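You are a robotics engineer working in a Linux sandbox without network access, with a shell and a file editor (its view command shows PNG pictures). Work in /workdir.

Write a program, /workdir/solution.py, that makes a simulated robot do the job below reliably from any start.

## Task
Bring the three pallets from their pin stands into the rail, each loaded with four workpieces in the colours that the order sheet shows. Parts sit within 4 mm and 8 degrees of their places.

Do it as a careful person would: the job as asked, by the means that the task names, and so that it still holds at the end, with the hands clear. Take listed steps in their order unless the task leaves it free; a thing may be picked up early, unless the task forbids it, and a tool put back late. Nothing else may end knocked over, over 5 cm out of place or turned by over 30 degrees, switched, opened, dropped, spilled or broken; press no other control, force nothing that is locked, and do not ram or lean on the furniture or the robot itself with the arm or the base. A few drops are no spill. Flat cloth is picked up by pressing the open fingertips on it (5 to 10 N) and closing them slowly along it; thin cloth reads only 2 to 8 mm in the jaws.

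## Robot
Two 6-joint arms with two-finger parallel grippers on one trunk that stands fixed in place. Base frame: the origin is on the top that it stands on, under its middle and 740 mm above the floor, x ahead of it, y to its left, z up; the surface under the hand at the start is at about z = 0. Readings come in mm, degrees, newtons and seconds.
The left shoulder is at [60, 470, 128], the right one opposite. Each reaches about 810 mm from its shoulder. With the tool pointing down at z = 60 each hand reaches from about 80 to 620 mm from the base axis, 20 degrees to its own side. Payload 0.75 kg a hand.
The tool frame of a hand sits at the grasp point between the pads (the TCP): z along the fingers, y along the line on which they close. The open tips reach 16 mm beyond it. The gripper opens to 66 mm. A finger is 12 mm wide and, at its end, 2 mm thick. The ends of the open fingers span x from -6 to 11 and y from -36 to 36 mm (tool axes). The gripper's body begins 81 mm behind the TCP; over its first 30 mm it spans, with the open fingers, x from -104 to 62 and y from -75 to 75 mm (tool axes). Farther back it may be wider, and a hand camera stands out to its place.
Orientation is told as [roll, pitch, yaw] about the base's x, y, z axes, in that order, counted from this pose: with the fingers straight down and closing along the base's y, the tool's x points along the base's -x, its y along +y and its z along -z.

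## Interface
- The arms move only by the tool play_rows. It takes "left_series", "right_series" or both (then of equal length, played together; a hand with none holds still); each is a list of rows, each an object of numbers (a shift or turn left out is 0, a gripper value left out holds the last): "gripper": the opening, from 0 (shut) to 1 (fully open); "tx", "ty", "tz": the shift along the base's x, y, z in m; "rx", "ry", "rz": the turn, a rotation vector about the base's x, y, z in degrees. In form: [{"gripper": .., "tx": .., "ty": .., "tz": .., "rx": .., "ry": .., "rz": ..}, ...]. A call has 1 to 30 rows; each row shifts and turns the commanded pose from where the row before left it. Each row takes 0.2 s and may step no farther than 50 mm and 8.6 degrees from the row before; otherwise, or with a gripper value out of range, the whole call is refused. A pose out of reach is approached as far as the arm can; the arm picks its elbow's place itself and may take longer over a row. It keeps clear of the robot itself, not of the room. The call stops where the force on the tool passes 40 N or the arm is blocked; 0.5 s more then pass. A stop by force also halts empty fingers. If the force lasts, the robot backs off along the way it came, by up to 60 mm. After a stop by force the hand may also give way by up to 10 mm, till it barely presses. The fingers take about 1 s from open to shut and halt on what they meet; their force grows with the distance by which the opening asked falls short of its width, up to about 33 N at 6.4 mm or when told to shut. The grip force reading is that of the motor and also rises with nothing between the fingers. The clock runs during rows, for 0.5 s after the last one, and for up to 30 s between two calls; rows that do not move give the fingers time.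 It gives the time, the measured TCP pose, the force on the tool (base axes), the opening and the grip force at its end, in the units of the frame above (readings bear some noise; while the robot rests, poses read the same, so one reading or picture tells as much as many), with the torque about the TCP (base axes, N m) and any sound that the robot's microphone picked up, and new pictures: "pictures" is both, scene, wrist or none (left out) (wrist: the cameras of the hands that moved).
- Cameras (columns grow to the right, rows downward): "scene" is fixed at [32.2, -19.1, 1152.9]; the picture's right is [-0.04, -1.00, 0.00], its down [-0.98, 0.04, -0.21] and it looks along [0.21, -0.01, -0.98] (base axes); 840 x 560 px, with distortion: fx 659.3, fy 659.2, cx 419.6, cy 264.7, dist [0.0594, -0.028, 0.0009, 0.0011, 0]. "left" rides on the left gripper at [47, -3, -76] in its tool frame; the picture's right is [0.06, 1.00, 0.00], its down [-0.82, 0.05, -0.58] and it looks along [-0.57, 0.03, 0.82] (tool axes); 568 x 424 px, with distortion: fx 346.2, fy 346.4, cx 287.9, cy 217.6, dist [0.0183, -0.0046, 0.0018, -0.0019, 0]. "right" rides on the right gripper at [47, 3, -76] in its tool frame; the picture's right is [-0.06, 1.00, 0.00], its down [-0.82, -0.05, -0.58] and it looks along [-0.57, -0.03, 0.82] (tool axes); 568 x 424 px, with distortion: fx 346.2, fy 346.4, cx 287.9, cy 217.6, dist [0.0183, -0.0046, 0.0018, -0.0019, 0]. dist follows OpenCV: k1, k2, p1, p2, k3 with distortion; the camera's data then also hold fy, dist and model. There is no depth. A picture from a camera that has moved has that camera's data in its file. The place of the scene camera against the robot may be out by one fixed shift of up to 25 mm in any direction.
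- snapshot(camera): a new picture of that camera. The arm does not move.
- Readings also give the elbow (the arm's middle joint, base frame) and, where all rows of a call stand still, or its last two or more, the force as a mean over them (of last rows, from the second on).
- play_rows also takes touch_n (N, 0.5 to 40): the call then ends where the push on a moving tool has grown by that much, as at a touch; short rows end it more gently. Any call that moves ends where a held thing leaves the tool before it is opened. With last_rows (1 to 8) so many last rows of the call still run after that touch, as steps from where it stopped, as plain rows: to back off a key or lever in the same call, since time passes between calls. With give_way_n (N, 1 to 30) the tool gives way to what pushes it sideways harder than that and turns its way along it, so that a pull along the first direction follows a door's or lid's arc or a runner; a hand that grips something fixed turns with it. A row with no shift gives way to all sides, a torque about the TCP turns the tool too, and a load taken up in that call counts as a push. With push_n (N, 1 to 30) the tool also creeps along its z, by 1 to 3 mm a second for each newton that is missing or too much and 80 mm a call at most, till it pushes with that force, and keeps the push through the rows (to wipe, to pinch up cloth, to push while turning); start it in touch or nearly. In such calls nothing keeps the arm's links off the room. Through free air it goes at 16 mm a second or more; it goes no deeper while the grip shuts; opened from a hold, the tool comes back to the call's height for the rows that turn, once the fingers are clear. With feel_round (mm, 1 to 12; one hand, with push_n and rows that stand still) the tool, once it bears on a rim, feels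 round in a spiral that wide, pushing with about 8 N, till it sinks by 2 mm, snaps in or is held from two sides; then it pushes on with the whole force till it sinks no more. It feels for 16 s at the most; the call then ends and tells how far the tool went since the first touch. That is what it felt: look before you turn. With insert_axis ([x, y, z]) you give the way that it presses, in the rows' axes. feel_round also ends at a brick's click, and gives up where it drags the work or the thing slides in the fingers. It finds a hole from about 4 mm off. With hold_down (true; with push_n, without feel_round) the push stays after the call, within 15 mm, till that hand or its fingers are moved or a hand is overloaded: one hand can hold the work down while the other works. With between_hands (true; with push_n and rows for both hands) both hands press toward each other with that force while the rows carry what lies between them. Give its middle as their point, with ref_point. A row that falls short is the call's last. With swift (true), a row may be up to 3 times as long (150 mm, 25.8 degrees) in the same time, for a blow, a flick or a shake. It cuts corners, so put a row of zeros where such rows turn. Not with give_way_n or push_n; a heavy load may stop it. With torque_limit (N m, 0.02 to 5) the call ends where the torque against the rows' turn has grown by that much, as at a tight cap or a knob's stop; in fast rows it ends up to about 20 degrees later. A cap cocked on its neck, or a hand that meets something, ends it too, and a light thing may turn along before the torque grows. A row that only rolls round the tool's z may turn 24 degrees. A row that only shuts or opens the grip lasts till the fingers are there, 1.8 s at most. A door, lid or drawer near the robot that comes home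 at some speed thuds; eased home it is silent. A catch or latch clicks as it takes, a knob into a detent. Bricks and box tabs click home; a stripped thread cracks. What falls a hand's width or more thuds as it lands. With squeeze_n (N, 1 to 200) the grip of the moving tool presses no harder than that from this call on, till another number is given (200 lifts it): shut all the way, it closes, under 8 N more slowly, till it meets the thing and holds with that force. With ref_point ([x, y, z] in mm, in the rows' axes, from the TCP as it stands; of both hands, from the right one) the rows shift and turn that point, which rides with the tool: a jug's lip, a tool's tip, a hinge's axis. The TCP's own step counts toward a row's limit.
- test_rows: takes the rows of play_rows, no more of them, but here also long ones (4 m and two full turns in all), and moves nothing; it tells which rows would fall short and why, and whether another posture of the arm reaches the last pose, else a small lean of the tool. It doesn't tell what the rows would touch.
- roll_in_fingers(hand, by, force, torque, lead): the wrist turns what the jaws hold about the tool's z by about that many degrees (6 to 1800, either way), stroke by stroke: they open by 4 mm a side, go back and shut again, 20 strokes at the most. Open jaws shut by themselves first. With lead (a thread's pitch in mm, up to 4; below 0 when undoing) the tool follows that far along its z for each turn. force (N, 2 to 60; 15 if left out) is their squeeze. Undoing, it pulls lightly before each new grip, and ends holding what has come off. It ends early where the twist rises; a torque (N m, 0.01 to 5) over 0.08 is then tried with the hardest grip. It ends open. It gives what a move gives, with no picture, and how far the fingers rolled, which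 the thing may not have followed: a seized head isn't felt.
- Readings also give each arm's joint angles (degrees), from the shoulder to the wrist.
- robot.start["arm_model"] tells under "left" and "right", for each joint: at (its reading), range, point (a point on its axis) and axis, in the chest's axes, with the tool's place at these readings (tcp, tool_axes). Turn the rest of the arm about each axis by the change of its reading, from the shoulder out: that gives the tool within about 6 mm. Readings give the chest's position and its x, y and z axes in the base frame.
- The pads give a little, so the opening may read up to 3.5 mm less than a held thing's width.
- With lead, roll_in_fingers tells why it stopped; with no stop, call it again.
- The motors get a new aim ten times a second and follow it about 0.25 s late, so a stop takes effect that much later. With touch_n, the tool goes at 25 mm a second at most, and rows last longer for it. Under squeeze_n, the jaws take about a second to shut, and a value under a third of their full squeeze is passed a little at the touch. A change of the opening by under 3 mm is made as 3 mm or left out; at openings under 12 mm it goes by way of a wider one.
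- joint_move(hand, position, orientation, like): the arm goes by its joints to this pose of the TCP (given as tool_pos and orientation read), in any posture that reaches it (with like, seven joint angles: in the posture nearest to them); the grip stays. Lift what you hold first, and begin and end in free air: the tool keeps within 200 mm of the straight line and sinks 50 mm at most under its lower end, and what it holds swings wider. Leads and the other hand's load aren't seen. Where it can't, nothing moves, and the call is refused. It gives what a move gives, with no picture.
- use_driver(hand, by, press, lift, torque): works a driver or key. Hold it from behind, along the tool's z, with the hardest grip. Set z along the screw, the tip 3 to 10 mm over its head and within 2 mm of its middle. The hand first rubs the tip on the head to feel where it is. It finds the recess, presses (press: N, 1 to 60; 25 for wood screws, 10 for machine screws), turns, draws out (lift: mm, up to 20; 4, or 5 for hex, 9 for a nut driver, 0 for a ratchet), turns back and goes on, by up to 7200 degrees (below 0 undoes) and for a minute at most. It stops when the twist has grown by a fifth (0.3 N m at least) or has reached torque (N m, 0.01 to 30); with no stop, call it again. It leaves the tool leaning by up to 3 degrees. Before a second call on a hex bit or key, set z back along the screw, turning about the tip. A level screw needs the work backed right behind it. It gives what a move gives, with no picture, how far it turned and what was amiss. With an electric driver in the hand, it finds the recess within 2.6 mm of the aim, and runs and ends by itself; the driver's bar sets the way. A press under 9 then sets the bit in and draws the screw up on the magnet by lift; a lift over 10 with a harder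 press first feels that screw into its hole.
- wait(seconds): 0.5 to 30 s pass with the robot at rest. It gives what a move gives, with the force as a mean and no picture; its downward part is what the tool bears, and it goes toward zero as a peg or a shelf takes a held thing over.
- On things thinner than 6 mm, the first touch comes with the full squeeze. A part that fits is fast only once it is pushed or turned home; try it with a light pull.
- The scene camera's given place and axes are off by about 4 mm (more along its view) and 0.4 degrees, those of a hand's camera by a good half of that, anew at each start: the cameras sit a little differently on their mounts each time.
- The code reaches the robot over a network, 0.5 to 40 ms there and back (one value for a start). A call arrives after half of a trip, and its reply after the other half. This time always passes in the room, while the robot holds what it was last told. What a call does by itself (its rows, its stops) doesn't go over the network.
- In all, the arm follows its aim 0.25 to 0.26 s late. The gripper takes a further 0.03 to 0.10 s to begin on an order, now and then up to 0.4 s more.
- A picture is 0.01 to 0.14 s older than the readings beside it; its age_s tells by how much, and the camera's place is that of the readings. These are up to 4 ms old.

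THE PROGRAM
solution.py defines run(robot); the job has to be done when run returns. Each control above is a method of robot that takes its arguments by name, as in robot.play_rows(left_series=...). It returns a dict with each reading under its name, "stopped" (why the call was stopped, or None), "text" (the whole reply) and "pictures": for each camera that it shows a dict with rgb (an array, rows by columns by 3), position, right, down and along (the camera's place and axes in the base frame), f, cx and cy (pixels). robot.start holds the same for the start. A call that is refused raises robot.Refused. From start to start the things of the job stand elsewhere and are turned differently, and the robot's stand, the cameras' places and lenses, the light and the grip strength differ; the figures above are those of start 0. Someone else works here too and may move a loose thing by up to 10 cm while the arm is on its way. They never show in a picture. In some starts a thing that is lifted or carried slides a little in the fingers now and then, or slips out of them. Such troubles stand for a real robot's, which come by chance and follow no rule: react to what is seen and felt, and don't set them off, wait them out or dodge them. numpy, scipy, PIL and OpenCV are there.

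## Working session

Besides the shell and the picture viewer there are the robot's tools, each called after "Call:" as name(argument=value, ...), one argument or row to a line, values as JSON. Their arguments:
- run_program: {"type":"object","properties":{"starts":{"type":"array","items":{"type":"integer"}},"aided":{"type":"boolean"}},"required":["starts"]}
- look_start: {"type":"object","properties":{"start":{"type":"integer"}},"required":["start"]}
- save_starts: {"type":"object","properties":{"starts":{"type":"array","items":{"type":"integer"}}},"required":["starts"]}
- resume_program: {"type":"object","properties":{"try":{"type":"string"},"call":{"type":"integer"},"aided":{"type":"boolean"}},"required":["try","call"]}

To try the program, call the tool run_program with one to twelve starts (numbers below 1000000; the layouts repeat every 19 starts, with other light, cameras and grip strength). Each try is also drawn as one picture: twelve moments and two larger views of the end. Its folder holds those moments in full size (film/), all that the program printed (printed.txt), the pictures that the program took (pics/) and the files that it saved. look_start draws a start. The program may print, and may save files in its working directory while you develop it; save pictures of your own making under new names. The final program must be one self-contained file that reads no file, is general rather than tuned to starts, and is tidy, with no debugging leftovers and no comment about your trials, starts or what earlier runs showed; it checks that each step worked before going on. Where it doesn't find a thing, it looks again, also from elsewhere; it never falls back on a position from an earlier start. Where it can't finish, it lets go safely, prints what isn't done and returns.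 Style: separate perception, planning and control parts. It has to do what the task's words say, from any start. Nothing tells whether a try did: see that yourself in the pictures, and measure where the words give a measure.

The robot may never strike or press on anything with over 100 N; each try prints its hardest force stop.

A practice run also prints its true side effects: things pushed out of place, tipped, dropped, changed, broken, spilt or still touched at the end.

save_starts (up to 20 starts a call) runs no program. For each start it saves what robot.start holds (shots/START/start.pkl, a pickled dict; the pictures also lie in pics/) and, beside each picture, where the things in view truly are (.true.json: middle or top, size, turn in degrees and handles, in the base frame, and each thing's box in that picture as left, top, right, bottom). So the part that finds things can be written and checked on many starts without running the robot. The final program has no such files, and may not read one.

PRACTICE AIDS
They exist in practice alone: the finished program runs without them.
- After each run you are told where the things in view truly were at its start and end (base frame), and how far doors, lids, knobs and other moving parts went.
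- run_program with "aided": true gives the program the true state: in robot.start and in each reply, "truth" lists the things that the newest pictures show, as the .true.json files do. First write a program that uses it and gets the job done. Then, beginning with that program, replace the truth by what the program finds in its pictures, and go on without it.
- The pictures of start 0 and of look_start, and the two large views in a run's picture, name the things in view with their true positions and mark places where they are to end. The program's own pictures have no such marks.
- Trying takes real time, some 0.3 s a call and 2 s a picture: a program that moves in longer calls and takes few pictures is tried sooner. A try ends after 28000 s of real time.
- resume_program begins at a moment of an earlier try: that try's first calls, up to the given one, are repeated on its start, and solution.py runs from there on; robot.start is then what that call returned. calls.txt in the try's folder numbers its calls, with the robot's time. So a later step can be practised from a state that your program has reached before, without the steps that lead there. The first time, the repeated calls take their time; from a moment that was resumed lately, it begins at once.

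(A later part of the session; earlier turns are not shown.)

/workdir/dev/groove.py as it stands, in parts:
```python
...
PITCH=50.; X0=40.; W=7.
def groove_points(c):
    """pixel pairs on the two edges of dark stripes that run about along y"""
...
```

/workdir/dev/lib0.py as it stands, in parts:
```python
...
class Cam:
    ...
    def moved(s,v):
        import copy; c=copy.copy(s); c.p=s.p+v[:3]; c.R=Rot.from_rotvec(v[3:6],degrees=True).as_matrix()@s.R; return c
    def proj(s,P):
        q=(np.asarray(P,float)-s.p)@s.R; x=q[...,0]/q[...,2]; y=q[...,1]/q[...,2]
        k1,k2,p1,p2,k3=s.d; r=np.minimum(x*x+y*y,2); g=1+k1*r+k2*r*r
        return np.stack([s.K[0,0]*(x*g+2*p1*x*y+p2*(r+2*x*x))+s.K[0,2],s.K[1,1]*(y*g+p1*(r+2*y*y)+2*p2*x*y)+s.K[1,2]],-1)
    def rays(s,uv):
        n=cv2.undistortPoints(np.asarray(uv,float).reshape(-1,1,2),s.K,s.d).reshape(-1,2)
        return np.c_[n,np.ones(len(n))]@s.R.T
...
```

View /workdir/tmp/a.png

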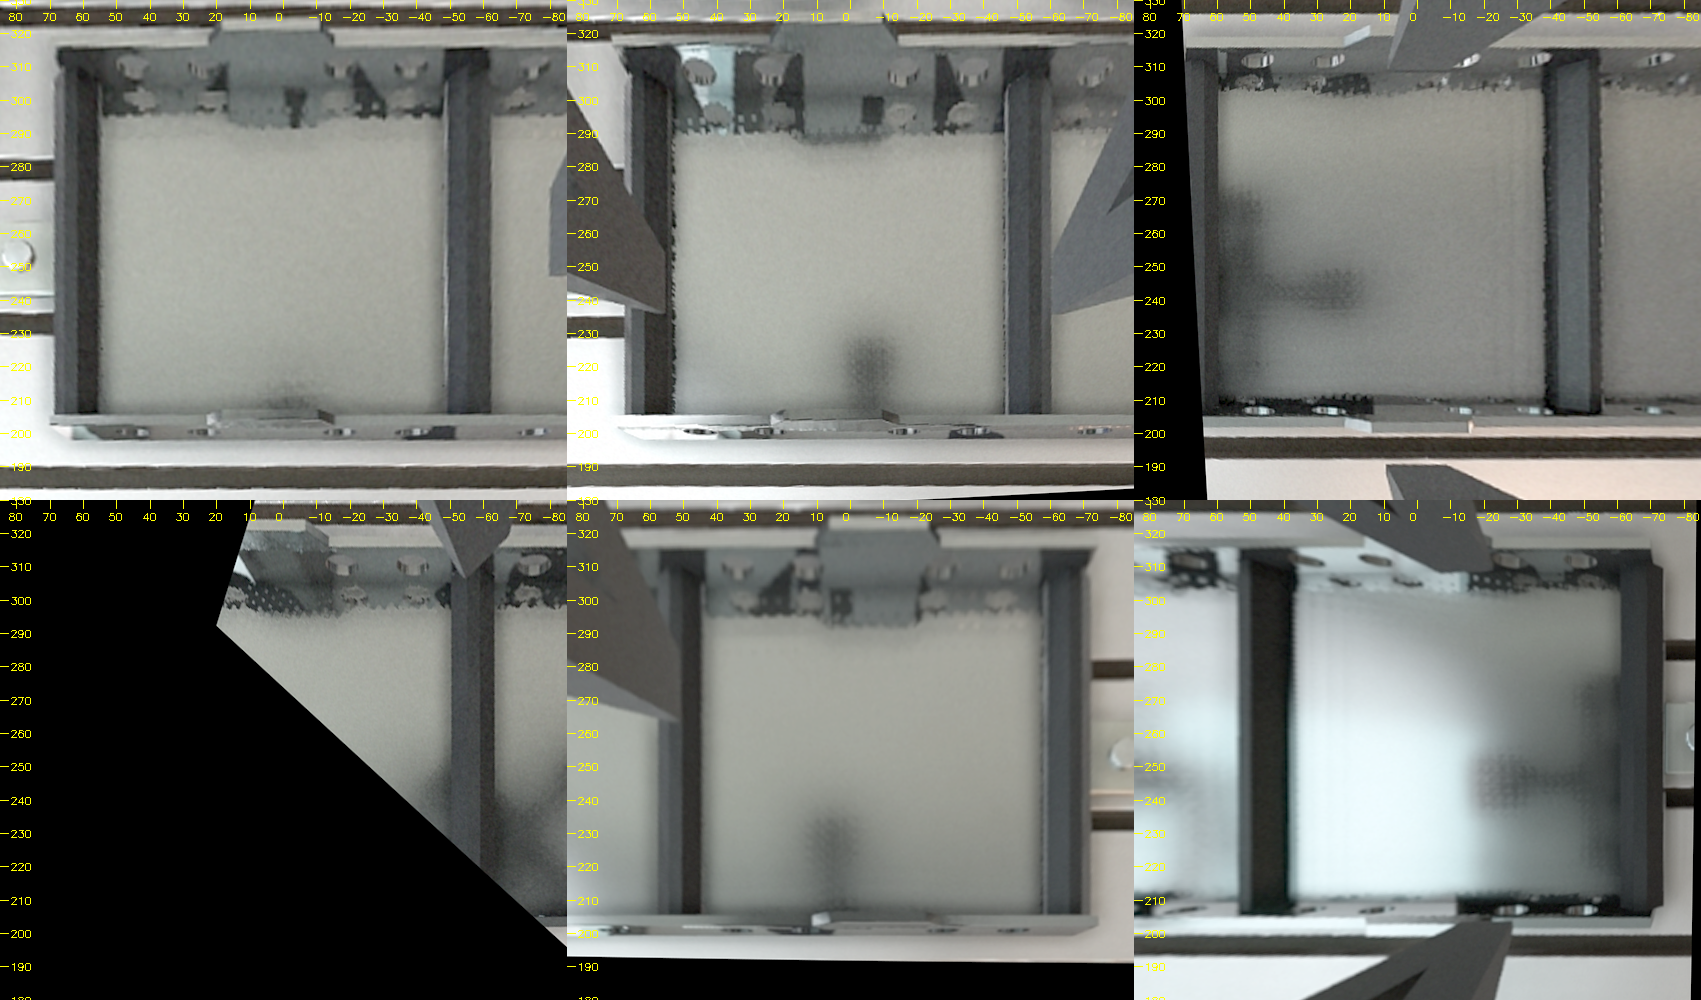

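```bash
cd /workdir && cat > dev/kin.py <<'EOF'
from lib0 import *
R0=np.diag([-1.,1,-1]); J6=[0,1,3,4,5,6]
def rot(o): return Rot.from_euler('xyz',o,degrees=True).as_matrix()@R0
class Kin:
    def __init__(s,start,h):
        m=start['arm_model'][h]; c=np.array(start['chest position'])*0+[0,0,128]
        s.at=np.array(m['at'])[J6]; s.pt=np.array(m['point'])[J6]+c; a=np.array(m['axis'])[J6]; s.ax=a/np.linalg.norm(a,axis=1)[:,None]
        s.tcp=np.array(m['tcp'])+c; u,_,vt=np.linalg.svd(np.array(m['tool_axes']).T); s.R=u@vt
    def fk(s,q):
        R=np.eye(3); t=np.zeros(3); A=[];P=[]
        for a,p,d in zip(s.ax,s.pt,q-s.at):
            A.append(R@a); P.append(R@p+t)
            Q=Rot.from_rotvec(a*d,degrees=True).as_matrix(); t=t+R@(p-Q@p); R=R@Q
        return R@s.tcp+t,R@s.R,np.array(A),np.array(P)
    def jac(s,q,point=None):
        p,R,A,P=s.fk(q); p=p if point is None else point
        return np.r_[np.cross(A,p-P).T*np.pi/180,A.T]
    def ik(s,p,R,q):
        q=q.copy()
        for _ in range(30):
            p0,Ra,_,_=s.fk(q); e=np.r_[p-p0,Rot.from_matrix(R@Ra.T).as_rotvec(degrees=True)]
            d=np.linalg.solve(s.jac(q),e); q+=d*min(1,15/max(abs(d).max(),1e-9))
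            if abs(d).max()<1e-4: break
        return q
EOF
cat > dev/t5.py <<'EOF'
import sys,time; sys.path.insert(0,'dev')
from kin import *
np.set_printoptions(precision=2,suppress=True,linewidth=200,floatmode='fixed')
log=pickle.load(open('runs/003_start0/log.pkl','rb'))
K={h:Kin(log[0][2],h) for h in('left','right')}; prev={h:K[h].at for h in K}
for i,(n,k,o) in enumerate(log):
    if n!='play_rows': continue
    h='left' if 'left_series' in k else 'right'
    q=np.array(o[h+'_joint angles'])[J6]; p,R,_,_=K[h].fk(q)
    qm=K[h].ik(np.array(o[h+'_tool_pos']),rot(o[h+'_orientation']),q); qc=K[h].ik(*k['cmd'][h],q)
    if 8<i<24 and i%3: prev[h]=qc; continue
    print(i,h[0],'fk',p-o[h+'_tool_pos'],'move',(qc-prev[h]).round(0).astype(int),'lag',qc-qm,'q',q.round(0).astype(int)); prev[h]=qc
EOF
python3 dev/t5.py
```

```text
1 l fk [-0.26  0.13  0.08] move [0 0 0 0 0 0] lag [-0.06  0.00 -0.02  0.12  0.10 -0.03] q [ 12 -19  98   0 102  11]
2 l fk [-0.26  0.13  0.18] move [0 0 0 0 0 0] lag [-0.06  0.01 -0.04  0.12  0.12 -0.03] q [ 12 -19  98   0 102  11]
3 l fk [-0.01 -0.20 -0.05] move [  2 -17  29   0 -13   2] lag [ 0.04  0.03  0.29  0.14 -0.15  0.14] q [ 13 -35 126   0  89  13]
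4 l fk [ 0.10 -0.12 -0.19] move [ 11  25  -4   0 -21  11] lag [ 0.05  0.60 -0.60  0.31 -0.57 -0.06] q [ 25 -11 124   0  68  25]
5 l fk [-0.01  0.18  0.03] move [  0   5   6   0 -12   0] lag [-0.10  0.79 -0.06  0.31 -0.41 -0.27] q [ 25  -6 129   0  56  25]
6 l fk [-0.30 -0.23 -0.24] move [0 0 0 0 0 0] lag [-0.18  0.71 -0.25  0.32 -0.37 -0.36] q [ 25  -6 129   0  56  25]
7 l fk [-0.30 -0.28 -0.12] move [0 0 0 0 0 0] lag [-0.29  0.74 -0.43  0.38 -0.35 -0.50] q [ 25  -6 129   0  56  25]
8 l fk [-0.40 -0.24 -0.21] move [0 0 0 0 0 0] lag [-0.35  0.80 -0.58  0.33 -0.34 -0.53] q [ 25  -6 129   0  56  25]
9 l fk [-0.28  0.05 -0.39] move [0 0 0 0 0 0] lag [-0.39  0.84 -0.82  0.33 -0.15 -0.48] q [ 25  -5 129   0  56  25]
12 l fk [-0.26 -0.10 -0.29] move [0 0 0 0 0 0] lag [-0.12  0.30 -0.23  0.33 -0.20 -0.30] q [ 25  -5 129   0  56  25]
15 l fk [-0.04  0.01  0.00] move [0 0 0 0 0 0] lag [ 0.13  0.06 -0.18  0.28 -0.09  0.07] q [ 25  -6 130   0  56  25]
18 l fk [-0.21  0.10 -0.08] move [0 0 0 0 0 0] lag [-0.44 -0.02 -0.16  0.28 -0.03 -0.59] q [ 25  -6 130   0  56  25]
21 l fk [ 0.11  0.20 -0.13] move [0 0 0 0 0 0] lag [-0.09  0.20 -0.39  0.28 -0.03 -0.25] q [ 24  -6 130   0  56  25]
24 l fk [ 0.41 -0.06  0.25] move [0 0 0 0 0 0] lag [ 0.19  0.48 -0.68  0.28 -0.02  0.13] q [ 25  -6 130   0  56  25]
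25 l fk [ 0.31 -0.03  0.15] move [0 0 0 0 0 0] lag [ 0.18  0.55 -0.73  0.28 -0.04  0.13] q [ 25  -6 130   0  56  25]
26 l fk [ 0.14 -0.23  0.38] move [ -1  -9 -18   0  28  -1] lag [-0.42 -0.28 -0.76  0.30  0.02 -0.46] q [ 25 -14 112   0  84  25]
27 l fk [ 0.20  0.02 -0.22] move [ 14  17 -19   0   2  14] lag [-0.02  0.32 -0.90  0.34  0.05  0.05] q [39  2 93  0 85 39]
28 l fk [ 0.03 -0.45  0.22] move [-5 10 -6  0 -4 -5] lag [-0.39  0.40 -1.18  0.33  0.20 -0.54] q [34 13 87  0 81 34]
29 l fk [-0.14 -0.25 -0.25] move [ 3 -5 11  0 -5  3] lag [-0.02 -0.92  0.15  0.35 -0.11  0.00] q [37  8 96  0 76 37]
30 l fk [-0.28 -0.03  0.27] move [0 0 0 0 0 0] lag [ 0.00 -0.68 -0.28  0.18  0.19  0.06] q [37  8 97  0 76 37]
31 l fk [-0.56 -0.19  0.17] move [0 0 0 0 0 0] lag [ 0.03 -0.68 -0.25  0.12  0.09  0.10] q [37  8 97  0 76 37]
32 l fk [0.41 0.06 0.26] move [ -7   1  -2   0   1 -67] lag [-0.18  0.13 -1.14 -0.32  0.15 -0.11] q [ 31   8  96   0  77 -30]
33 l fk [ 0.19 -0.53 -0.06] move [-11  -6   8   0  -2 -41] lag [ 0.19 -0.94  0.49 -0.71 -0.90  0.17] q [ 19   3 102   1  76 -71]
34 l fk [-0.38 -0.16  0.39] move [ 44 -11   6   0   4 134] lag [-0.44  0.45 -0.69  0.78 -0.39 -0.29] q [ 64  -9 110  -1  80  63]
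35 l fk [-0.19  0.28 -0.20] move [ -3   6   9   0 -15  -3] lag [-0.87  0.58  0.01  0.78 -0.43 -1.11] q [ 61  -3 118  -1  65  61]
36 l fk [ 0.14  0.28 -0.10] move [-4  7  1  0 -7 -4] lag [-0.83  0.78 -0.28  0.89 -0.36 -1.30] q [ 56   4 119  -1  58  56]
37 l fk [-0.05 -0.16  0.42] move [ -4 -10   1   0   9 -94] lag [-0.07 -0.29 -0.41 -0.40  0.03 -0.10] q [ 52  -5 120   0  66 -38]
38 l fk [ 0.25 -0.42  0.33] move [ 11  18 -23   0   5  56] lag [ 0.23  0.62 -1.51  0.08  0.46  0.40] q [62 12 98  0 70 17]
39 l fk [-0.16 -0.08  0.17] move [  2   4 -15   0  11  47] lag [-0.20  0.26 -1.26  0.80  0.05 -0.22] q [64 16 83 -1 82 64]
40 l fk [-0.14 -0.33  0.38] move [-14  17 -28   0  10 -14] lag [-0.35  0.25 -1.65  0.62  0.48 -0.52] q [50 33 55 -1 92 51]
41 l fk [ 0.02 -0.14  0.36] move [-44 -65  61   0   4 -44] lag [-0.29  0.01  0.09  0.12  0.09 -0.38] q [  6 -32 115   0  97   6]
42 r fk [ 0.01 -0.01  0.29] move [ 50 -14  16   0  -4  49] lag [-0.34  0.71 -0.43  0.63 -0.60 -0.11] q [ 36 -13 109  -1  84  35]
43 r fk [ 0.11 -0.32 -0.29] move [  6  23 -12   0 -11   6] lag [-0.18  0.45 -0.90  0.80 -0.35 -0.23] q [41 11 98 -1 73 41]
44 r fk [-0.15  0.24  0.05] move [  0   4   6   0 -10   0] lag [-0.22  0.75 -0.17  0.86 -0.46 -0.32] q [ 41  14 102  -1  63  41]
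45 r fk [-0.42  0.25  0.12] move [  0  -6 -14   0  20   0] lag [-0.19 -0.95 -0.48  0.83 -0.35 -0.38] q [41 10 89 -1 84 41]
46 r fk [0.01 0.40 0.38] move [  9  21 -26   0   5   9] lag [-0.21  0.05 -0.55  0.91 -0.43  0.06] q [50 30 62 -1 89 50]
47 r fk [-0.40  0.25 -0.33] move [ 19 -10  16   0  -6  19] lag [-0.50 -1.49  0.65  1.08 -0.90 -0.36] q [70 21 78 -1 83 70]
48 r fk [-0.19 -0.06 -0.12] move [ -3   6   6   0 -12 -48] lag [-0.60  0.68 -0.40  0.87  0.14 -0.80] q [66 25 85 -1 70 22]
49 r fk [0.10 0.10 0.03] move [ -2  -8   6   0   2 -47] lag [-0.26 -0.49 -0.60 -0.06  0.29 -0.24] q [ 64  18  91   0  71 -26]
50 r fk [ 0.28 -0.09 -0.56] move [  6  27 -45   0  19  51] lag [-0.12  0.24 -1.01  0.65  0.03  0.18] q [70 45 46 -1 90 25]
```

```bash
cd /workdir && cat > dev/t6.py <<'EOF'
import sys,time; sys.path.insert(0,'dev')
from kin import *
from groove import *
np.set_printoptions(precision=2,suppress=True,linewidth=200,floatmode='fixed')
log=pickle.load(open('runs/003_start0/log.pkl','rb')); V=pickle.load(open('tmp/v3.pkl','rb'))
ys={29:-4.42,28:-4.15,32:-4.66,33:-3.68,46:3.42,27:-4.18}
out={}
for h in('left','right'):
    K=Kin(log[0][2],h); rows=[]
    for (i,hh),v in V.items():
        if hh!=h or i in(30,31,36,39,40): continue
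        o=log[i][2]; c=Cam(o['pictures'][h]); q=np.array(o[h+'_joint angles'])[J6]
        v=v.copy(); v[0]=(v[0]+25)%50-25
        E=groove_points(c); rays=c.rays(E.reshape(-1,2)).reshape(-1,2,3)
        def res(v):
            r=rays@Rot.from_rotvec(v[3:],degrees=True).as_matrix().T
            x=c.p[0]+v[0]-(c.p[2]+v[2])*r[...,0]/r[...,2]
            return ((x.mean(1)-X0+PITCH/2)%PITCH-PITCH/2)*np.abs(r[:,0,2])/np.linalg.norm(r[:,0],axis=1)**2*346/(c.p[2])
        e=res(v); ok=abs(e)<0.7; Jm=np.array([(res(v+np.eye(6)[k]*1e-3)-e)/1e-3 for k in range(6)]).T[ok]
        H=Jm.T@Jm/0.4**2
        if i in ys: H[1,1]+=1/0.3**2; v[1]=ys[i]
        J=K.jac(q,c.p); p,R,A,P=K.fk(q)
        grav=np.array([np.cross(p-R[:,2]*130-P[j],[0,0,-1])@A[j] for j in range(6)])/300
        Phi=np.c_[J,J[:,[1,2,4]]*grav[[1,2,4]],np.r_[R,np.zeros((3,3))],np.r_[np.zeros((3,3)),R]]
        rows.append((i,v,H,Phi))
    sig=np.r_[[2.]*6,[.5]*3,[2.]*3,[.25]*3]; Q=np.diag([.3,.3,.3,.1,.1,.1])**2
    A=np.diag(sig**-2); b=np.zeros(len(sig))
    for i,v,H,Phi in rows:
        W=H@np.linalg.inv(np.eye(6)+Q@H); A+=Phi.T@W@Phi; b+=Phi.T@W@v
    th=np.linalg.solve(A,b); print(h,th,'\n     ',np.sqrt(np.diag(np.linalg.inv(A))))
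    for i,v,H,Phi in rows:
        r=v-Phi@th
        if i not in ys: r[1]=0
        d=np.linalg.solve(H+np.linalg.inv(Q*4),H@r); out[i,h]=Phi@th+d
        print(i,r,d)
pickle.dump(out,open('tmp/v3b.pkl','wb'))
EOF
python3 dev/t6.py
cat > dev/t7.py <<'EOF'
import sys; sys.path.insert(0,'dev')
from lib0 import *
ims=[]
for h in('left','right'):
  for i in range(0,16,2):
    s=pickle.load(open(f'shots/{i}/start.pkl','rb')); a=s['pictures'][h]['rgb'][105:215,:,::-1]
    ims.append(np.hstack([a[:,130:215],a[:,360:445]]))
ims=[cv2.resize(a,None,fx=2,fy=2,interpolation=cv2.INTER_CUBIC) for a in ims]
cv2.imwrite('tmp/a.png',np.vstack([np.hstack(ims[k:k+4]) for k in range(0,16,4)]))
EOF
python3 dev/t7.py
```

```text
left [ 0.55 -1.34  1.02 -0.12 -1.06  0.03  0.54 -0.46  0.01 -0.93 -2.79  1.10 -0.04  0.03  0.05] 
      [0.04 0.12 0.27 0.06 0.12 0.25 0.08 0.29 0.50 0.23 0.31 0.57 0.06 0.06 0.25]
0 [ 0.04  0.00  0.10  0.11 -0.00 -0.06] [ 0.02  0.00  0.06  0.11 -0.01 -0.07]
3 [-0.16  0.00  1.49  0.17  0.17 -0.07] [-0.19  0.00  1.12  0.17  0.13 -0.07]
4 [ 0.38  0.00  0.07  0.08 -0.01 -0.03] [ 0.36  0.00  0.01  0.07 -0.02 -0.04]
5 [0.32 0.00 0.01 0.23 0.02 0.13] [ 0.33  0.00 -0.08  0.19  0.01  0.08]
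27 [ 0.40  0.18  0.17 -0.01 -0.04 -0.04] [ 0.35  0.14  0.09 -0.02 -0.05 -0.04]
28 [-0.08  1.03 -0.21 -0.10 -0.18 -0.09] [ 0.09  0.82 -0.10 -0.04 -0.14 -0.07]
29 [ 0.49  0.29  0.43 -0.01 -0.01 -0.01] [ 0.38  0.23  0.20 -0.02 -0.05 -0.01]
32 [-0.27 -0.02 -0.71  0.06 -0.13  0.04] [ 0.04 -0.02 -0.48  0.08 -0.05  0.05]
33 [-0.90  0.02 -0.34  0.34 -0.12  0.10] [-0.70  0.01 -0.39  0.31 -0.08  0.09]
34 [-0.41  0.00  0.73 -0.12  0.12 -0.04] [-0.47  0.00  0.57 -0.11  0.10 -0.04]
35 [-0.69  0.00  0.34 -0.07  0.08  0.01] [-0.59  0.00  0.18 -0.02  0.06  0.08]
37 [-0.00  0.00 -0.66 -0.21  0.26 -0.02] [-0.14  0.00 -0.62 -0.19  0.22 -0.02]
38 [-0.43  0.00 -0.26 -0.31  0.03 -0.00] [-0.41  0.00 -0.04 -0.23  0.06  0.05]
right [ 0.58  1.14 -0.82 -2.93  1.27 -1.07 -0.19 -0.24  0.02  2.10  2.82 -6.04  0.13 -0.01 -0.06] 
      [0.06 0.21 0.39 0.08 0.19 0.26 0.09 0.38 0.50 0.50 0.46 1.03 0.08 0.08 0.25]
0 [ 0.56  0.00  0.45 -0.07 -0.03  0.05] [ 0.40  0.00  0.21 -0.06 -0.07  0.05]
42 [-0.52  0.00 -0.93 -0.01 -0.07  0.02] [-0.46  0.00 -0.75 -0.01 -0.04  0.02]
43 [-0.63  0.00  0.44 -0.08  0.02 -0.04] [-0.59  0.00  0.13 -0.05 -0.02 -0.00]
44 [-0.48  0.00 -0.10 -0.11 -0.07 -0.08] [-0.41  0.00 -0.13 -0.06 -0.07 -0.02]
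46 [-0.28  1.98  0.32 -0.13  0.02 -0.10] [-0.31  1.59  0.11 -0.09 -0.01 -0.06]
47 [ 0.57  0.00 -0.11 -0.08 -0.01 -0.03] [ 0.50  0.00 -0.03 -0.05 -0.00 -0.00]
48 [ 1.01  0.00  0.52  0.08  0.28 -0.03] [ 0.87  0.00  0.41  0.06  0.23 -0.03]
49 [ 0.71  0.00  0.31 -0.05  0.21  0.02] [ 0.43  0.00  0.31 -0.06  0.13  0.01]
50 [ 0.70  0.00  0.33 -0.09  0.16 -0.08] [ 0.59  0.00  0.14 -0.05  0.11 -0.05]
```

View /workdir/tmp/a.png

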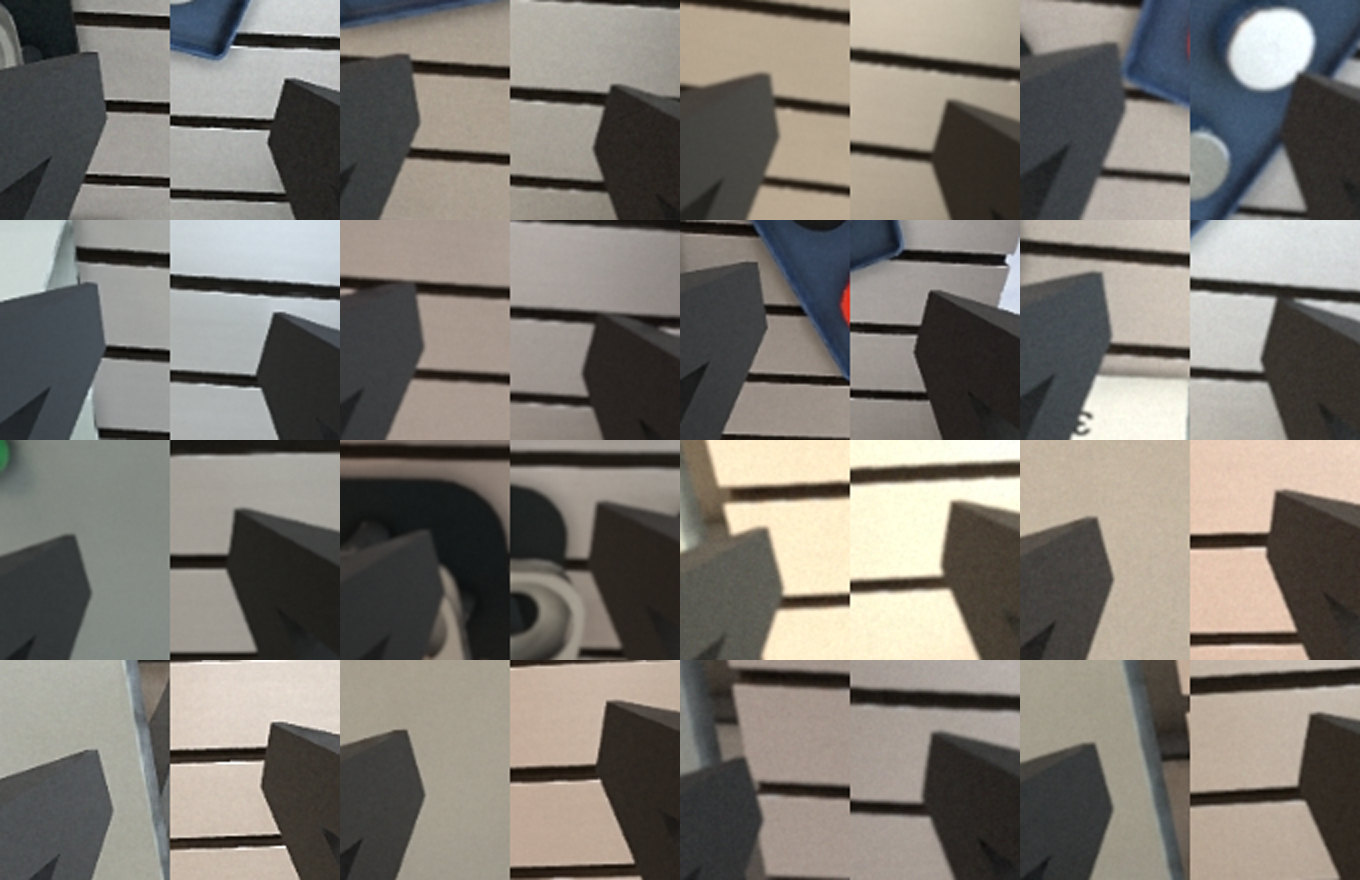

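```bash
cd /workdir && cat > dev/t8.py <<'EOF'
import sys,time; sys.path.insert(0,'dev')
from kin import *
np.set_printoptions(precision=2,suppress=True,linewidth=200,floatmode='fixed')
cams=[]
for i in range(19):
    s=pickle.load(open(f'shots/{i}/start.pkl','rb'))
    for h in('left','right'):
        c=Cam(s['pictures'][h]); R=rot(s[h+'_orientation']); c.p=R.T@(c.p-s[h+'_tool_pos']); c.R=R.T@c.R; c.h=h; c.gap=s[h+'_finger_gap']; cams.append(c)
for h in('left','right'):
    print(h,np.mean([c.p for c in cams if c.h==h],0),np.std([c.p for c in cams if c.h==h],0),np.mean([c.R for c in cams if c.h==h],0).T.round(4).tolist())
# geometry: A near tip, B far tip, C up the far edge, D up the outer near edge
def geo(g,sg,gap):
    A=[g[0],sg*gap/2,g[1]];B=[g[2],sg*gap/2,g[3]];C=[g[4],sg*gap/2,-40];A2=[g[5],sg*(gap/2+1),g[1]];D=[g[6],sg*(gap/2+17),-15]
    return np.array([A,B,C,A2,D])
def model(g,gap):
    P=[];T=[];S=[]
    for sg in(-1,1):
        A,B,C,A2,D=geo(g[:7] if sg<0 else g[7:],sg,gap)
        for a,b,n,s in((A,B,8,1),(B,C,20,1),(A2,D,16,-1)):
            t=np.linspace(.12,.88,n)[:,None]; P.append(a+t*(b-a)); T.append(np.tile((b-a)/np.linalg.norm(b-a),(n,1))*s*sg)
    return np.vstack(P),np.vstack(T)
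def prof(c,cc,P,T,L):
    uv=cc.proj(P); t=cc.proj(P+T*.3)-uv; t/=np.linalg.norm(t,axis=1)[:,None]; n=np.c_[-t[:,1],t[:,0]]
    s=np.arange(-L,L+.1,.25); Q=(uv[:,None]+s[None,:,None]*n[:,None]).astype(np.float32)
    pr=cv2.remap(cv2.GaussianBlur(c.rgb.astype(np.float32).mean(2),(0,0),0.8),Q[...,0],Q[...,1],cv2.INTER_CUBIC)
    gr=np.gradient(pr,axis=1)*4; k=gr.argmax(1)
    return uv+s[k,None]*n,n,(k>0)&(k<len(s)-1)&(gr.max(1)>8)
g=np.tile([11,14.5,1.7,14,-12,11,12.],2); V=np.zeros((len(cams),6))
for L in(14,10,6,4,3,2,2):
    M=[]
    for j,c in enumerate(cams):
        P,T=model(g,c.gap)
        for _ in range(2):
            q,n,ok=prof(c,c.moved(V[j]),P,T,L)
            V[j]=least_squares(lambda v:np.r_[((c.moved(v).proj(P)-q)*n).sum(1)[ok]/.5,v[:3]/2.5,v[3:]/.25],V[j],loss='cauchy',f_scale=L/2).x
        M.append((q,n,ok))
    def res(g):
        return np.concatenate([((c.moved(V[j]).proj(model(g,c.gap)[0])-M[j][0])*M[j][1]).sum(1)[M[j][2]] for j,c in enumerate(cams)])
    g=least_squares(res,g,loss='cauchy',f_scale=.5).x
    print(g,np.median(abs(res(g))),V.mean(0),V.std(0))
print(V[:6]); print([m[2].sum() for m in M])
c=cams[0]; im=cv2.resize(c.rgb[...,::-1],None,fx=2,fy=2)
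for u in c.moved(V[0]).proj(model(g,c.gap)[0]): cv2.circle(im,tuple(((u+.5)*2-.5).round().astype(int)),1,(0,255,255))
cv2.imwrite('tmp/a.png',im[200:700])
EOF
python3 dev/t8.py
```

```text
left [ 47.40  -2.73 -76.04] [0.71 0.68 0.17] [[0.0598, 0.9982, -0.0003], [-0.8165, 0.0488, -0.5753], [-0.5742, 0.0347, 0.818]]
right [ 46.74   2.69 -74.67] [0.66 0.62 0.21] [[-0.0598, 0.9982, 0.0001], [-0.8167, -0.0489, -0.575], [-0.574, -0.0344, 0.8181]]
[ -0.53  10.81   0.61  12.50 -12.02  11.04  13.00  15.74  12.12   0.63  12.47 -12.01  10.80  12.94] 0.39877089871054894 [-4.77  0.10 -7.30  0.12  4.02 -0.02] [1.68 1.91 2.63 0.60 1.09 0.63]
[  0.02  10.49   1.10  14.12 -12.05  11.06  13.02 -24.09  12.06   0.55  12.73 -11.90  10.69  13.05] 0.2852861532648633 [-4.78  0.10 -7.23  0.15  4.01 -0.01] [1.76 1.83 2.97 0.49 0.72 0.61]
[ -0.07  11.08   1.59  16.23 -12.02  10.90  13.02 -19.33  14.42   0.25  11.55 -11.86  10.08  13.07] 0.22977467012928687 [-4.69  0.10 -7.11  0.13  3.95 -0.01] [1.78 1.78 2.87 0.40 0.51 0.55]
[  0.27  12.03   2.23  18.92 -12.00  10.65  13.03 -62.41  17.07   0.85  14.13 -11.85   9.42  13.08] 0.2174294071794528 [-4.52  0.04 -6.91  0.10  3.82 -0.03] [1.78 1.72 2.69 0.37 0.23 0.52]
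[   1.43   13.82    0.07   10.08  -11.98   10.20   13.04 -173.65   20.01    1.87   18.51  -11.84    8.68   13.09] 0.22357002004848836 [-4.46  0.01 -6.87  0.08  3.78 -0.04] [1.76 1.73 2.65 0.40 0.22 0.53]
[   2.93   15.92    1.04   14.20  -11.97    9.69   13.05 -917.64   23.83    2.83   22.60  -11.84    7.72   13.11] 0.22306548734678788 [-4.45 -0.01 -6.82  0.08  3.77 -0.04] [1.73 1.77 2.65 0.38 0.23 0.54]
[   6.90   17.64    0.48   12.08  -11.95    9.25   13.07 -917.64   26.23    2.78   22.32  -11.86    7.11   13.13] 0.20869718288904054 [-4.43 -0.07 -6.76  0.03  3.74 -0.05] [1.74 1.73 2.66 0.42 0.24 0.56]
[[ -4.63  -0.81  -5.36   0.72   3.69   0.51]
 [ -3.37   0.73 -11.20  -0.67   4.00  -0.47]
 [ -5.07  -1.44  -6.26   0.86   3.73   0.12]
 [ -1.89   0.57  -9.84  -0.26   4.25  -0.22]
 [ -6.24  -0.23  -2.75   0.17   3.58  -0.04]
 [ -2.92   0.49 -10.07  -0.39   4.03   0.10]]
[np.int64(61), np.int64(71), np.int64(59), np.int64(69), np.int64(58), np.int64(52), np.int64(67), np.int64(53), np.int64(72), np.int64(74), np.int64(61), np.int64(72), np.int64(58), np.int64(71), np.int64(63), np.int64(46), np.int64(68), np.int64(67), np.int64(54), np.int64(69), np.int64(65), np.int64(65), np.int64(54), np.int64(74), np.int64(64), np.int64(65), np.int64(65), np.int64(66), np.int64(61), np.int64(69), np.int64(64), np.int64(66), np.int64(68), np.int64(67), np.int64(56), np.int64(67), np.int64(67), np.int64(64)]
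```

View /workdir/tmp/a.png

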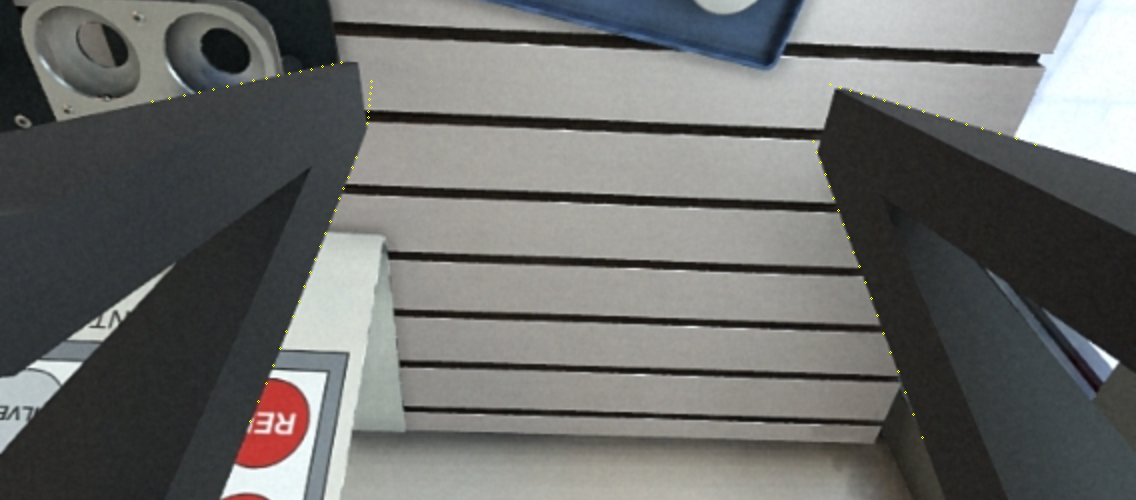

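```bash
cd /workdir && cat > dev/t8.py <<'EOF'
import sys,time; sys.path.insert(0,'dev')
from kin import *
np.set_printoptions(precision=2,suppress=True,linewidth=200,floatmode='fixed')
log=pickle.load(open('runs/003_start0/log.pkl','rb'))
for h in('left','right'):
    print(h,[ (rot(o[h+'_orientation']).T@(o['pictures'][h]['position']-o[h+'_tool_pos'])).round(1).tolist() for n,k,o in log if h in(o.get('pictures')or{})][::3])
cams=[]
for i in range(19):
    s=pickle.load(open(f'shots/{i}/start.pkl','rb'))
    for h in('left','right'):
        c=Cam(s['pictures'][h]); R=rot(s[h+'_orientation']); c.p=R.T@(c.p-s[h+'_tool_pos']); c.R=R.T@c.R; c.h=h; c.gap=s[h+'_finger_gap']; cams.append(c)
print(np.array([c.p for c in cams]).reshape(-1,6)[:5])
print(np.std([Rot.from_matrix(c.R@cams[0].R.T).as_rotvec(degrees=True) for c in cams[::2]],0))
c=cams[0]
def onplane(c,uv,y):
    r=c.rays([uv])[0]; return c.p+r*(y-c.p[1])/r[1]
print([onplane(c,u,y) for u,y in(((178,131),-33),((183,163),-33),((136,300),-33),((418,144),33),((409,175),33),((452,300),33))])
def geo(g,sg,gap):
    A=[g[0],sg*gap/2,g[1]];B=[g[2],sg*gap/2,g[3]];C=[g[4],sg*gap/2,-30];D=[g[5],sg*(gap/2+17),-15]
    return np.array([A,B,C,np.add(A,[g[6],sg*1.5,0]),D])
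def model(g,gap):
    P=[];T=[]
    for sg in(-1,1):
        A,B,C,A2,D=geo(g,sg,gap)
        for a,b,n,s in((A,B,10,1),(B,C,20,1),(A2,D,16,-1)):
            t=np.linspace(.12,.88,n)[:,None]; P.append(a+t*(b-a)); T.append(np.tile((b-a)/np.linalg.norm(b-a),(n,1))*s*sg)
    return np.vstack(P),np.vstack(T)
def prof(c,cc,P,T,L):
    uv=cc.proj(P); t=cc.proj(P+T*.3)-uv; t/=np.linalg.norm(t,axis=1)[:,None]; n=np.c_[-t[:,1],t[:,0]]
    s=np.arange(-L,L+.1,.25); Q=(uv[:,None]+s[None,:,None]*n[:,None]).astype(np.float32)
    pr=cv2.remap(cv2.GaussianBlur(c.rgb.astype(np.float32).mean(2),(0,0),0.8),Q[...,0],Q[...,1],cv2.INTER_CUBIC)
    gr=np.gradient(pr,axis=1)*4; k=gr.argmax(1)
    return uv+s[k,None]*n,n,(k>0)&(k<len(s)-1)&(gr.max(1)>8)
g=np.array([11,14.5,1.7,14,-9,16,0.]); V=np.zeros((len(cams),6))
for L in(22,14,10,6,4,3,2,2):
    M=[]
    for j,c in enumerate(cams):
        P,T=model(g,c.gap)
        for _ in range(2):
            q,n,ok=prof(c,c.moved(V[j]),P,T,L)
            V[j]=least_squares(lambda v:np.r_[np.arcsinh(((c.moved(v).proj(P)-q)*n).sum(1)[ok]/L*2)*L,v[:3]/2.5,v[3:]/.25],V[j]).x
        M.append((q,n,ok))
    V-=V.mean(0)
    def res(g):
        return np.concatenate([((c.moved(V[j]).proj(model(g,c.gap)[0])-M[j][0])*M[j][1]).sum(1)[M[j][2]] for j,c in enumerate(cams)])
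    g=least_squares(res,g,loss='cauchy',f_scale=L/4).x
    print(g,np.median(abs(res(g))),V[::2].mean(0),V.std(0))
print(V[:6]); print([int(m[2].sum()) for m in M])
c=cams[0]; im=cv2.resize(c.rgb[...,::-1],None,fx=2,fy=2)
for u in c.moved(V[0]).proj(model(g,c.gap)[0]): cv2.circle(im,tuple(((u+.5)*2-.5).round().astype(int)),1,(0,255,255))
cv2.imwrite('tmp/a.png',im[200:700])
EOF
python3 dev/t8.py
```

```text
left [[45.9, -2.8, -76.2], [45.8, -2.9, -76.1], [46.0, -2.8, -76.0], [46.2, -1.6, -76.2], [45.9, -2.7, -75.9], [46.0, -2.1, -76.4]]
right [[48.2, 2.9, -74.4], [48.2, 2.8, -74.4], [47.7, 3.5, -74.4]]
[[ 45.94  -2.83 -76.22  48.21   2.95 -74.37]
 [ 47.26  -1.95 -76.06  46.41   1.85 -74.80]
 [ 47.37  -1.92 -76.00  46.46   1.44 -74.46]
 [ 48.14  -3.03 -76.18  45.93   3.23 -74.64]
 [ 46.33  -3.61 -76.10  47.87   3.37 -74.32]]
[0.06 0.05 0.05]
[array([  6.06, -33.00,  22.26]), array([ -4.74, -33.00,  23.07]), array([-15.29, -33.00, -23.53]), array([11.79, 33.00,  8.43]), array([ 2.74, 33.00,  8.39]), array([ -5.45,  33.00, -28.89])]
[ 7.89 17.44 -1.26 17.03 -9.12 15.75  1.26] 1.0014201011547146 [-0.24 -0.62  1.18  0.03 -0.51 -0.50] [2.55 3.81 2.96 1.17 1.56 2.02]
[17.95 17.97 -1.19 17.13 -8.95 15.64 -9.14] 0.8202446162289792 [-0.36 -0.36  1.31  0.17 -0.37 -0.42] [2.34 3.81 3.27 1.12 1.43 1.99]
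[ 42.14  19.18  -1.16  17.27  -8.93  15.51 -33.83] 0.704885589752865 [-0.50 -0.22  1.43  0.20 -0.26 -0.35] [2.48 2.94 3.48 0.51 1.18 1.69]
[ 81.31  20.72  -1.15  17.06  -8.96  15.27 -73.49] 0.5976904174548174 [-0.64 -0.02  1.28  0.25 -0.13 -0.24] [2.39 2.65 3.29 0.39 0.80 1.56]
[ 137.51   22.97   -1.19   16.77   -9.01   15.13 -130.33] 0.5404730147343455 [-0.68 -0.00  1.31  0.24 -0.12 -0.22] [2.14 2.50 3.16 0.35 0.40 1.49]
[ 262.69   28.20   -1.19   16.55   -9.03   15.13 -257.20] 0.5308392525261121 [-0.69  0.03  1.30  0.25 -0.10 -0.21] [2.09 2.39 3.05 0.35 0.33 1.42]
[ 911.73   30.83   -0.71   19.57   -9.07   15.11 -907.02] 0.35232665607280145 [-0.73  0.13  1.51  0.22 -0.06 -0.09] [2.05 1.93 3.90 0.32 0.23 0.91]
[ 855.41   31.89   13.14  103.32   -9.04   15.10 -851.07] 0.312823432780869 [-0.74  0.19  1.54  0.24 -0.05 -0.05] [2.04 1.92 3.91 0.33 0.18 0.83]
[[ -0.20  -1.15   2.31   0.46  -0.04   0.43]
 [  1.46   0.98  -3.01  -0.62   0.12  -0.41]
 [ -0.36  -1.76   1.81   0.59  -0.19   0.05]
 [  2.97   0.68  -1.58  -0.33   0.31  -0.16]
 [ -2.07  -0.25   4.85   0.11  -0.04  -0.07]
 [ -1.05   1.18 -19.21  -0.25   0.22   0.37]]
[63, 70, 60, 69, 58, 35, 67, 66, 66, 67, 64, 71, 61, 68, 66, 28, 72, 68, 52, 66, 55, 68, 49, 68, 65, 56, 62, 67, 64, 69, 68, 68, 66, 68, 54, 64, 64, 64]
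```

```bash
cd /workdir && python3 - <<'EOF'
s=open('dev/t8.py').read()
s=s.replace("np.add(A,[g[6],sg*1.5,0])","np.add(A,[0,sg*1.5,0])").replace("g=np.array([11,14.5,1.7,14,-9,16,0.])","g=np.array([9,15.3,-1,15.7,-10.5,16])")
s=s.replace("g=least_squares(res,g,loss='cauchy',f_scale=L/4).x","g=least_squares(lambda x:np.r_[res(x),(x-g)*3],g,loss='cauchy',f_scale=L/4).x")
s=s.replace("V=np.zeros((len(cams),6))\n","""V=np.zeros((len(cams),6))
for j,c in enumerate(cams):
    P,T=model(g,c.gap); gi=cv2.GaussianBlur(np.log(c.rgb.astype(np.float32).mean(2)+10),(0,0),2); gx=cv2.Sobel(gi,cv2.CV_32F,1,0); gy=cv2.Sobel(gi,cv2.CV_32F,0,1)
    a=np.arange(-7,7.1,.7); G=np.stack(np.meshgrid(a,a,a),-1).reshape(-1,3)
    uv=c.proj(P[None]-G[:,None]).astype(np.float32); t=c.proj(P+T*.3)-c.proj(P); t/=np.linalg.norm(t,axis=1)[:,None]
    sc=(cv2.remap(gx,uv[...,0],uv[...,1],1)*-t[:,1]+cv2.remap(gy,uv[...,0],uv[...,1],1)*t[:,0]).mean(1); V[j,:3]=G[sc.argmax()]
""").replace("for L in(22,14,10,6,4,3,2,2)","for L in(6,4,3,2,2,2,2,2)")
open('dev/t8.py','w').write(s)
EOF
python3 dev/t8.py | tail -16
```

```text
[array([  6.06, -33.00,  22.26]), array([ -4.74, -33.00,  23.07]), array([-15.29, -33.00, -23.53]), array([11.79, 33.00,  8.43]), array([ 2.74, 33.00,  8.39]), array([ -5.45,  33.00, -28.89])]
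[ 8.68 16.51 -1.22 16.59 -9.27 14.92] 0.5596363648454838 [-1.25 -0.13  0.35  0.06  0.21 -0.08] [2.22 1.72 2.57 0.42 0.81 0.46]
[ 8.74 16.59 -1.30 16.74 -9.18 14.66] 0.4308607191679694 [-0.85  0.36  0.79  0.26 -0.06  0.09] [1.95 1.46 2.50 0.38 0.26 0.29]
[ 8.78 16.58 -1.26 16.79 -9.19 14.63] 0.43218392983520765 [-0.83  0.39  0.85  0.29 -0.06  0.09] [1.94 1.46 2.54 0.39 0.19 0.21]
[ 8.76 16.61 -1.28 16.77 -9.19 14.63] 0.4234712833143076 [-0.84  0.40  0.86  0.29 -0.06  0.10] [1.96 1.46 2.52 0.39 0.17 0.22]
[ 8.76 16.61 -1.26 16.75 -9.20 14.63] 0.43416803791805453 [-0.84  0.40  0.85  0.29 -0.05  0.10] [1.96 1.44 2.51 0.40 0.17 0.21]
[ 8.77 16.60 -1.26 16.77 -9.18 14.63] 0.42771191888167936 [-0.86  0.42  0.84  0.30 -0.04  0.10] [1.96 1.45 2.50 0.41 0.18 0.22]
[ 8.76 16.61 -1.26 16.75 -9.18 14.64] 0.4269716221468557 [-0.84  0.40  0.85  0.29 -0.05  0.09] [1.95 1.46 2.52 0.39 0.18 0.22]
[ 8.76 16.59 -1.25 16.78 -9.20 14.63] 0.4209169245416867 [-0.84  0.42  0.85  0.29 -0.05  0.10] [1.96 1.45 2.52 0.40 0.19 0.22]
[[-0.37 -1.13  1.83  0.47 -0.09  0.42]
 [ 1.05  0.93 -4.18 -0.72  0.28 -0.38]
 [-0.64 -1.58  1.08  0.71 -0.15  0.06]
 [ 2.67  0.68 -2.65 -0.37  0.39 -0.15]
 [-2.21 -0.19  4.42  0.12 -0.15 -0.07]
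 [ 1.53  0.77 -2.98 -0.39  0.30  0.21]]
[82, 87, 81, 86, 72, 61, 81, 83, 86, 87, 75, 91, 78, 88, 79, 56, 91, 86, 63, 88, 78, 88, 70, 85, 82, 87, 81, 88, 88, 91, 81, 87, 79, 86, 68, 84, 82, 84]
```

```bash
cd /workdir && python3 - <<'EOF'
import sys; sys.path.insert(0,'dev')
from kin import *
np.set_printoptions(precision=2,suppress=True,linewidth=200,floatmode='fixed')
log=pickle.load(open('runs/003_start0/log.pkl','rb'))
for h in('left','right'):
    A=[];b=[]
    for n,k,o in log:
        if h in(o.get('pictures')or{}):
            R=rot(o[h+'_orientation']); A.append(np.c_[R,np.eye(3)[:,:2]]); b.append(o['pictures'][h]['position']-o[h+'_tool_pos'])
    x=np.linalg.lstsq(np.vstack(A),np.concatenate(b),rcond=None)[0]; print(h,x,(np.vstack(A)@x-np.concatenate(b)).reshape(-1,3).std(0))
s=open('dev/t8.py').read()
s=s.replace("geo(g,sg,gap)\n        for","geo(g[:6] if sg<0 else g[6:],sg,gap)\n        for").replace("g=np.array([9,15.3,-1,15.7,-10.5,16])","g=np.tile([8.76,16.6,-1.25,16.7,-9.2,14.6],2)")
s=s.replace("c.p=R.T@(c.p-s[h+'_tool_pos']); c.R=R.T@c.R;","sg=1 if h=='right' else -1; c.p=np.array([47,2.8*sg,-75.6]); c.R=np.array([[-.0598*sg,.9982,0],[-.8166,-.0489*sg,-.5752],[-.5741,-.0345*sg,.818]]).T;")
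open('dev/t8.py','w').write(s)
EOF
python3 dev/t8.py | tail -9
```

```text
left [ 47.08  -2.72 -76.17   1.21  -0.20] [0.15 0.12 0.18]
right [ 47.11   2.71 -74.32  -1.11   0.25] [0.06 0.12 0.13]
[ 8.48 16.90 -1.60 16.92 -9.44 14.43  8.85 15.89 -1.16 16.00 -8.90 14.54] 0.23879833760590669 [-0.51  0.51  0.12  0.29 -0.05  0.10] [1.68 1.21 2.35 0.39 0.19 0.22]
[ 8.49 16.91 -1.63 16.90 -9.43 14.42  8.85 15.89 -1.15 16.01 -8.91 14.55] 0.23801661764844043 [-0.51  0.51  0.12  0.29 -0.05  0.10] [1.67 1.21 2.35 0.39 0.19 0.22]
[[-1.49 -1.11  0.87  0.52 -0.11  0.51]
 [ 2.15  1.20 -3.16 -0.60  0.24 -0.29]
 [-0.38 -0.60  0.31  0.66 -0.04  0.08]
 [ 2.10 -0.13 -1.95 -0.41  0.44 -0.12]
 [-1.96  0.88  3.63  0.20 -0.09  0.07]
 [ 0.98 -0.47 -2.11 -0.35  0.25  0.28]]
[82, 88, 82, 86, 72, 63, 81, 79, 85, 87, 75, 91, 78, 88, 79, 57, 91, 86, 65, 88, 78, 86, 71, 85, 83, 87, 79, 88, 88, 92, 83, 86, 81, 84, 70, 82, 83, 85]
```

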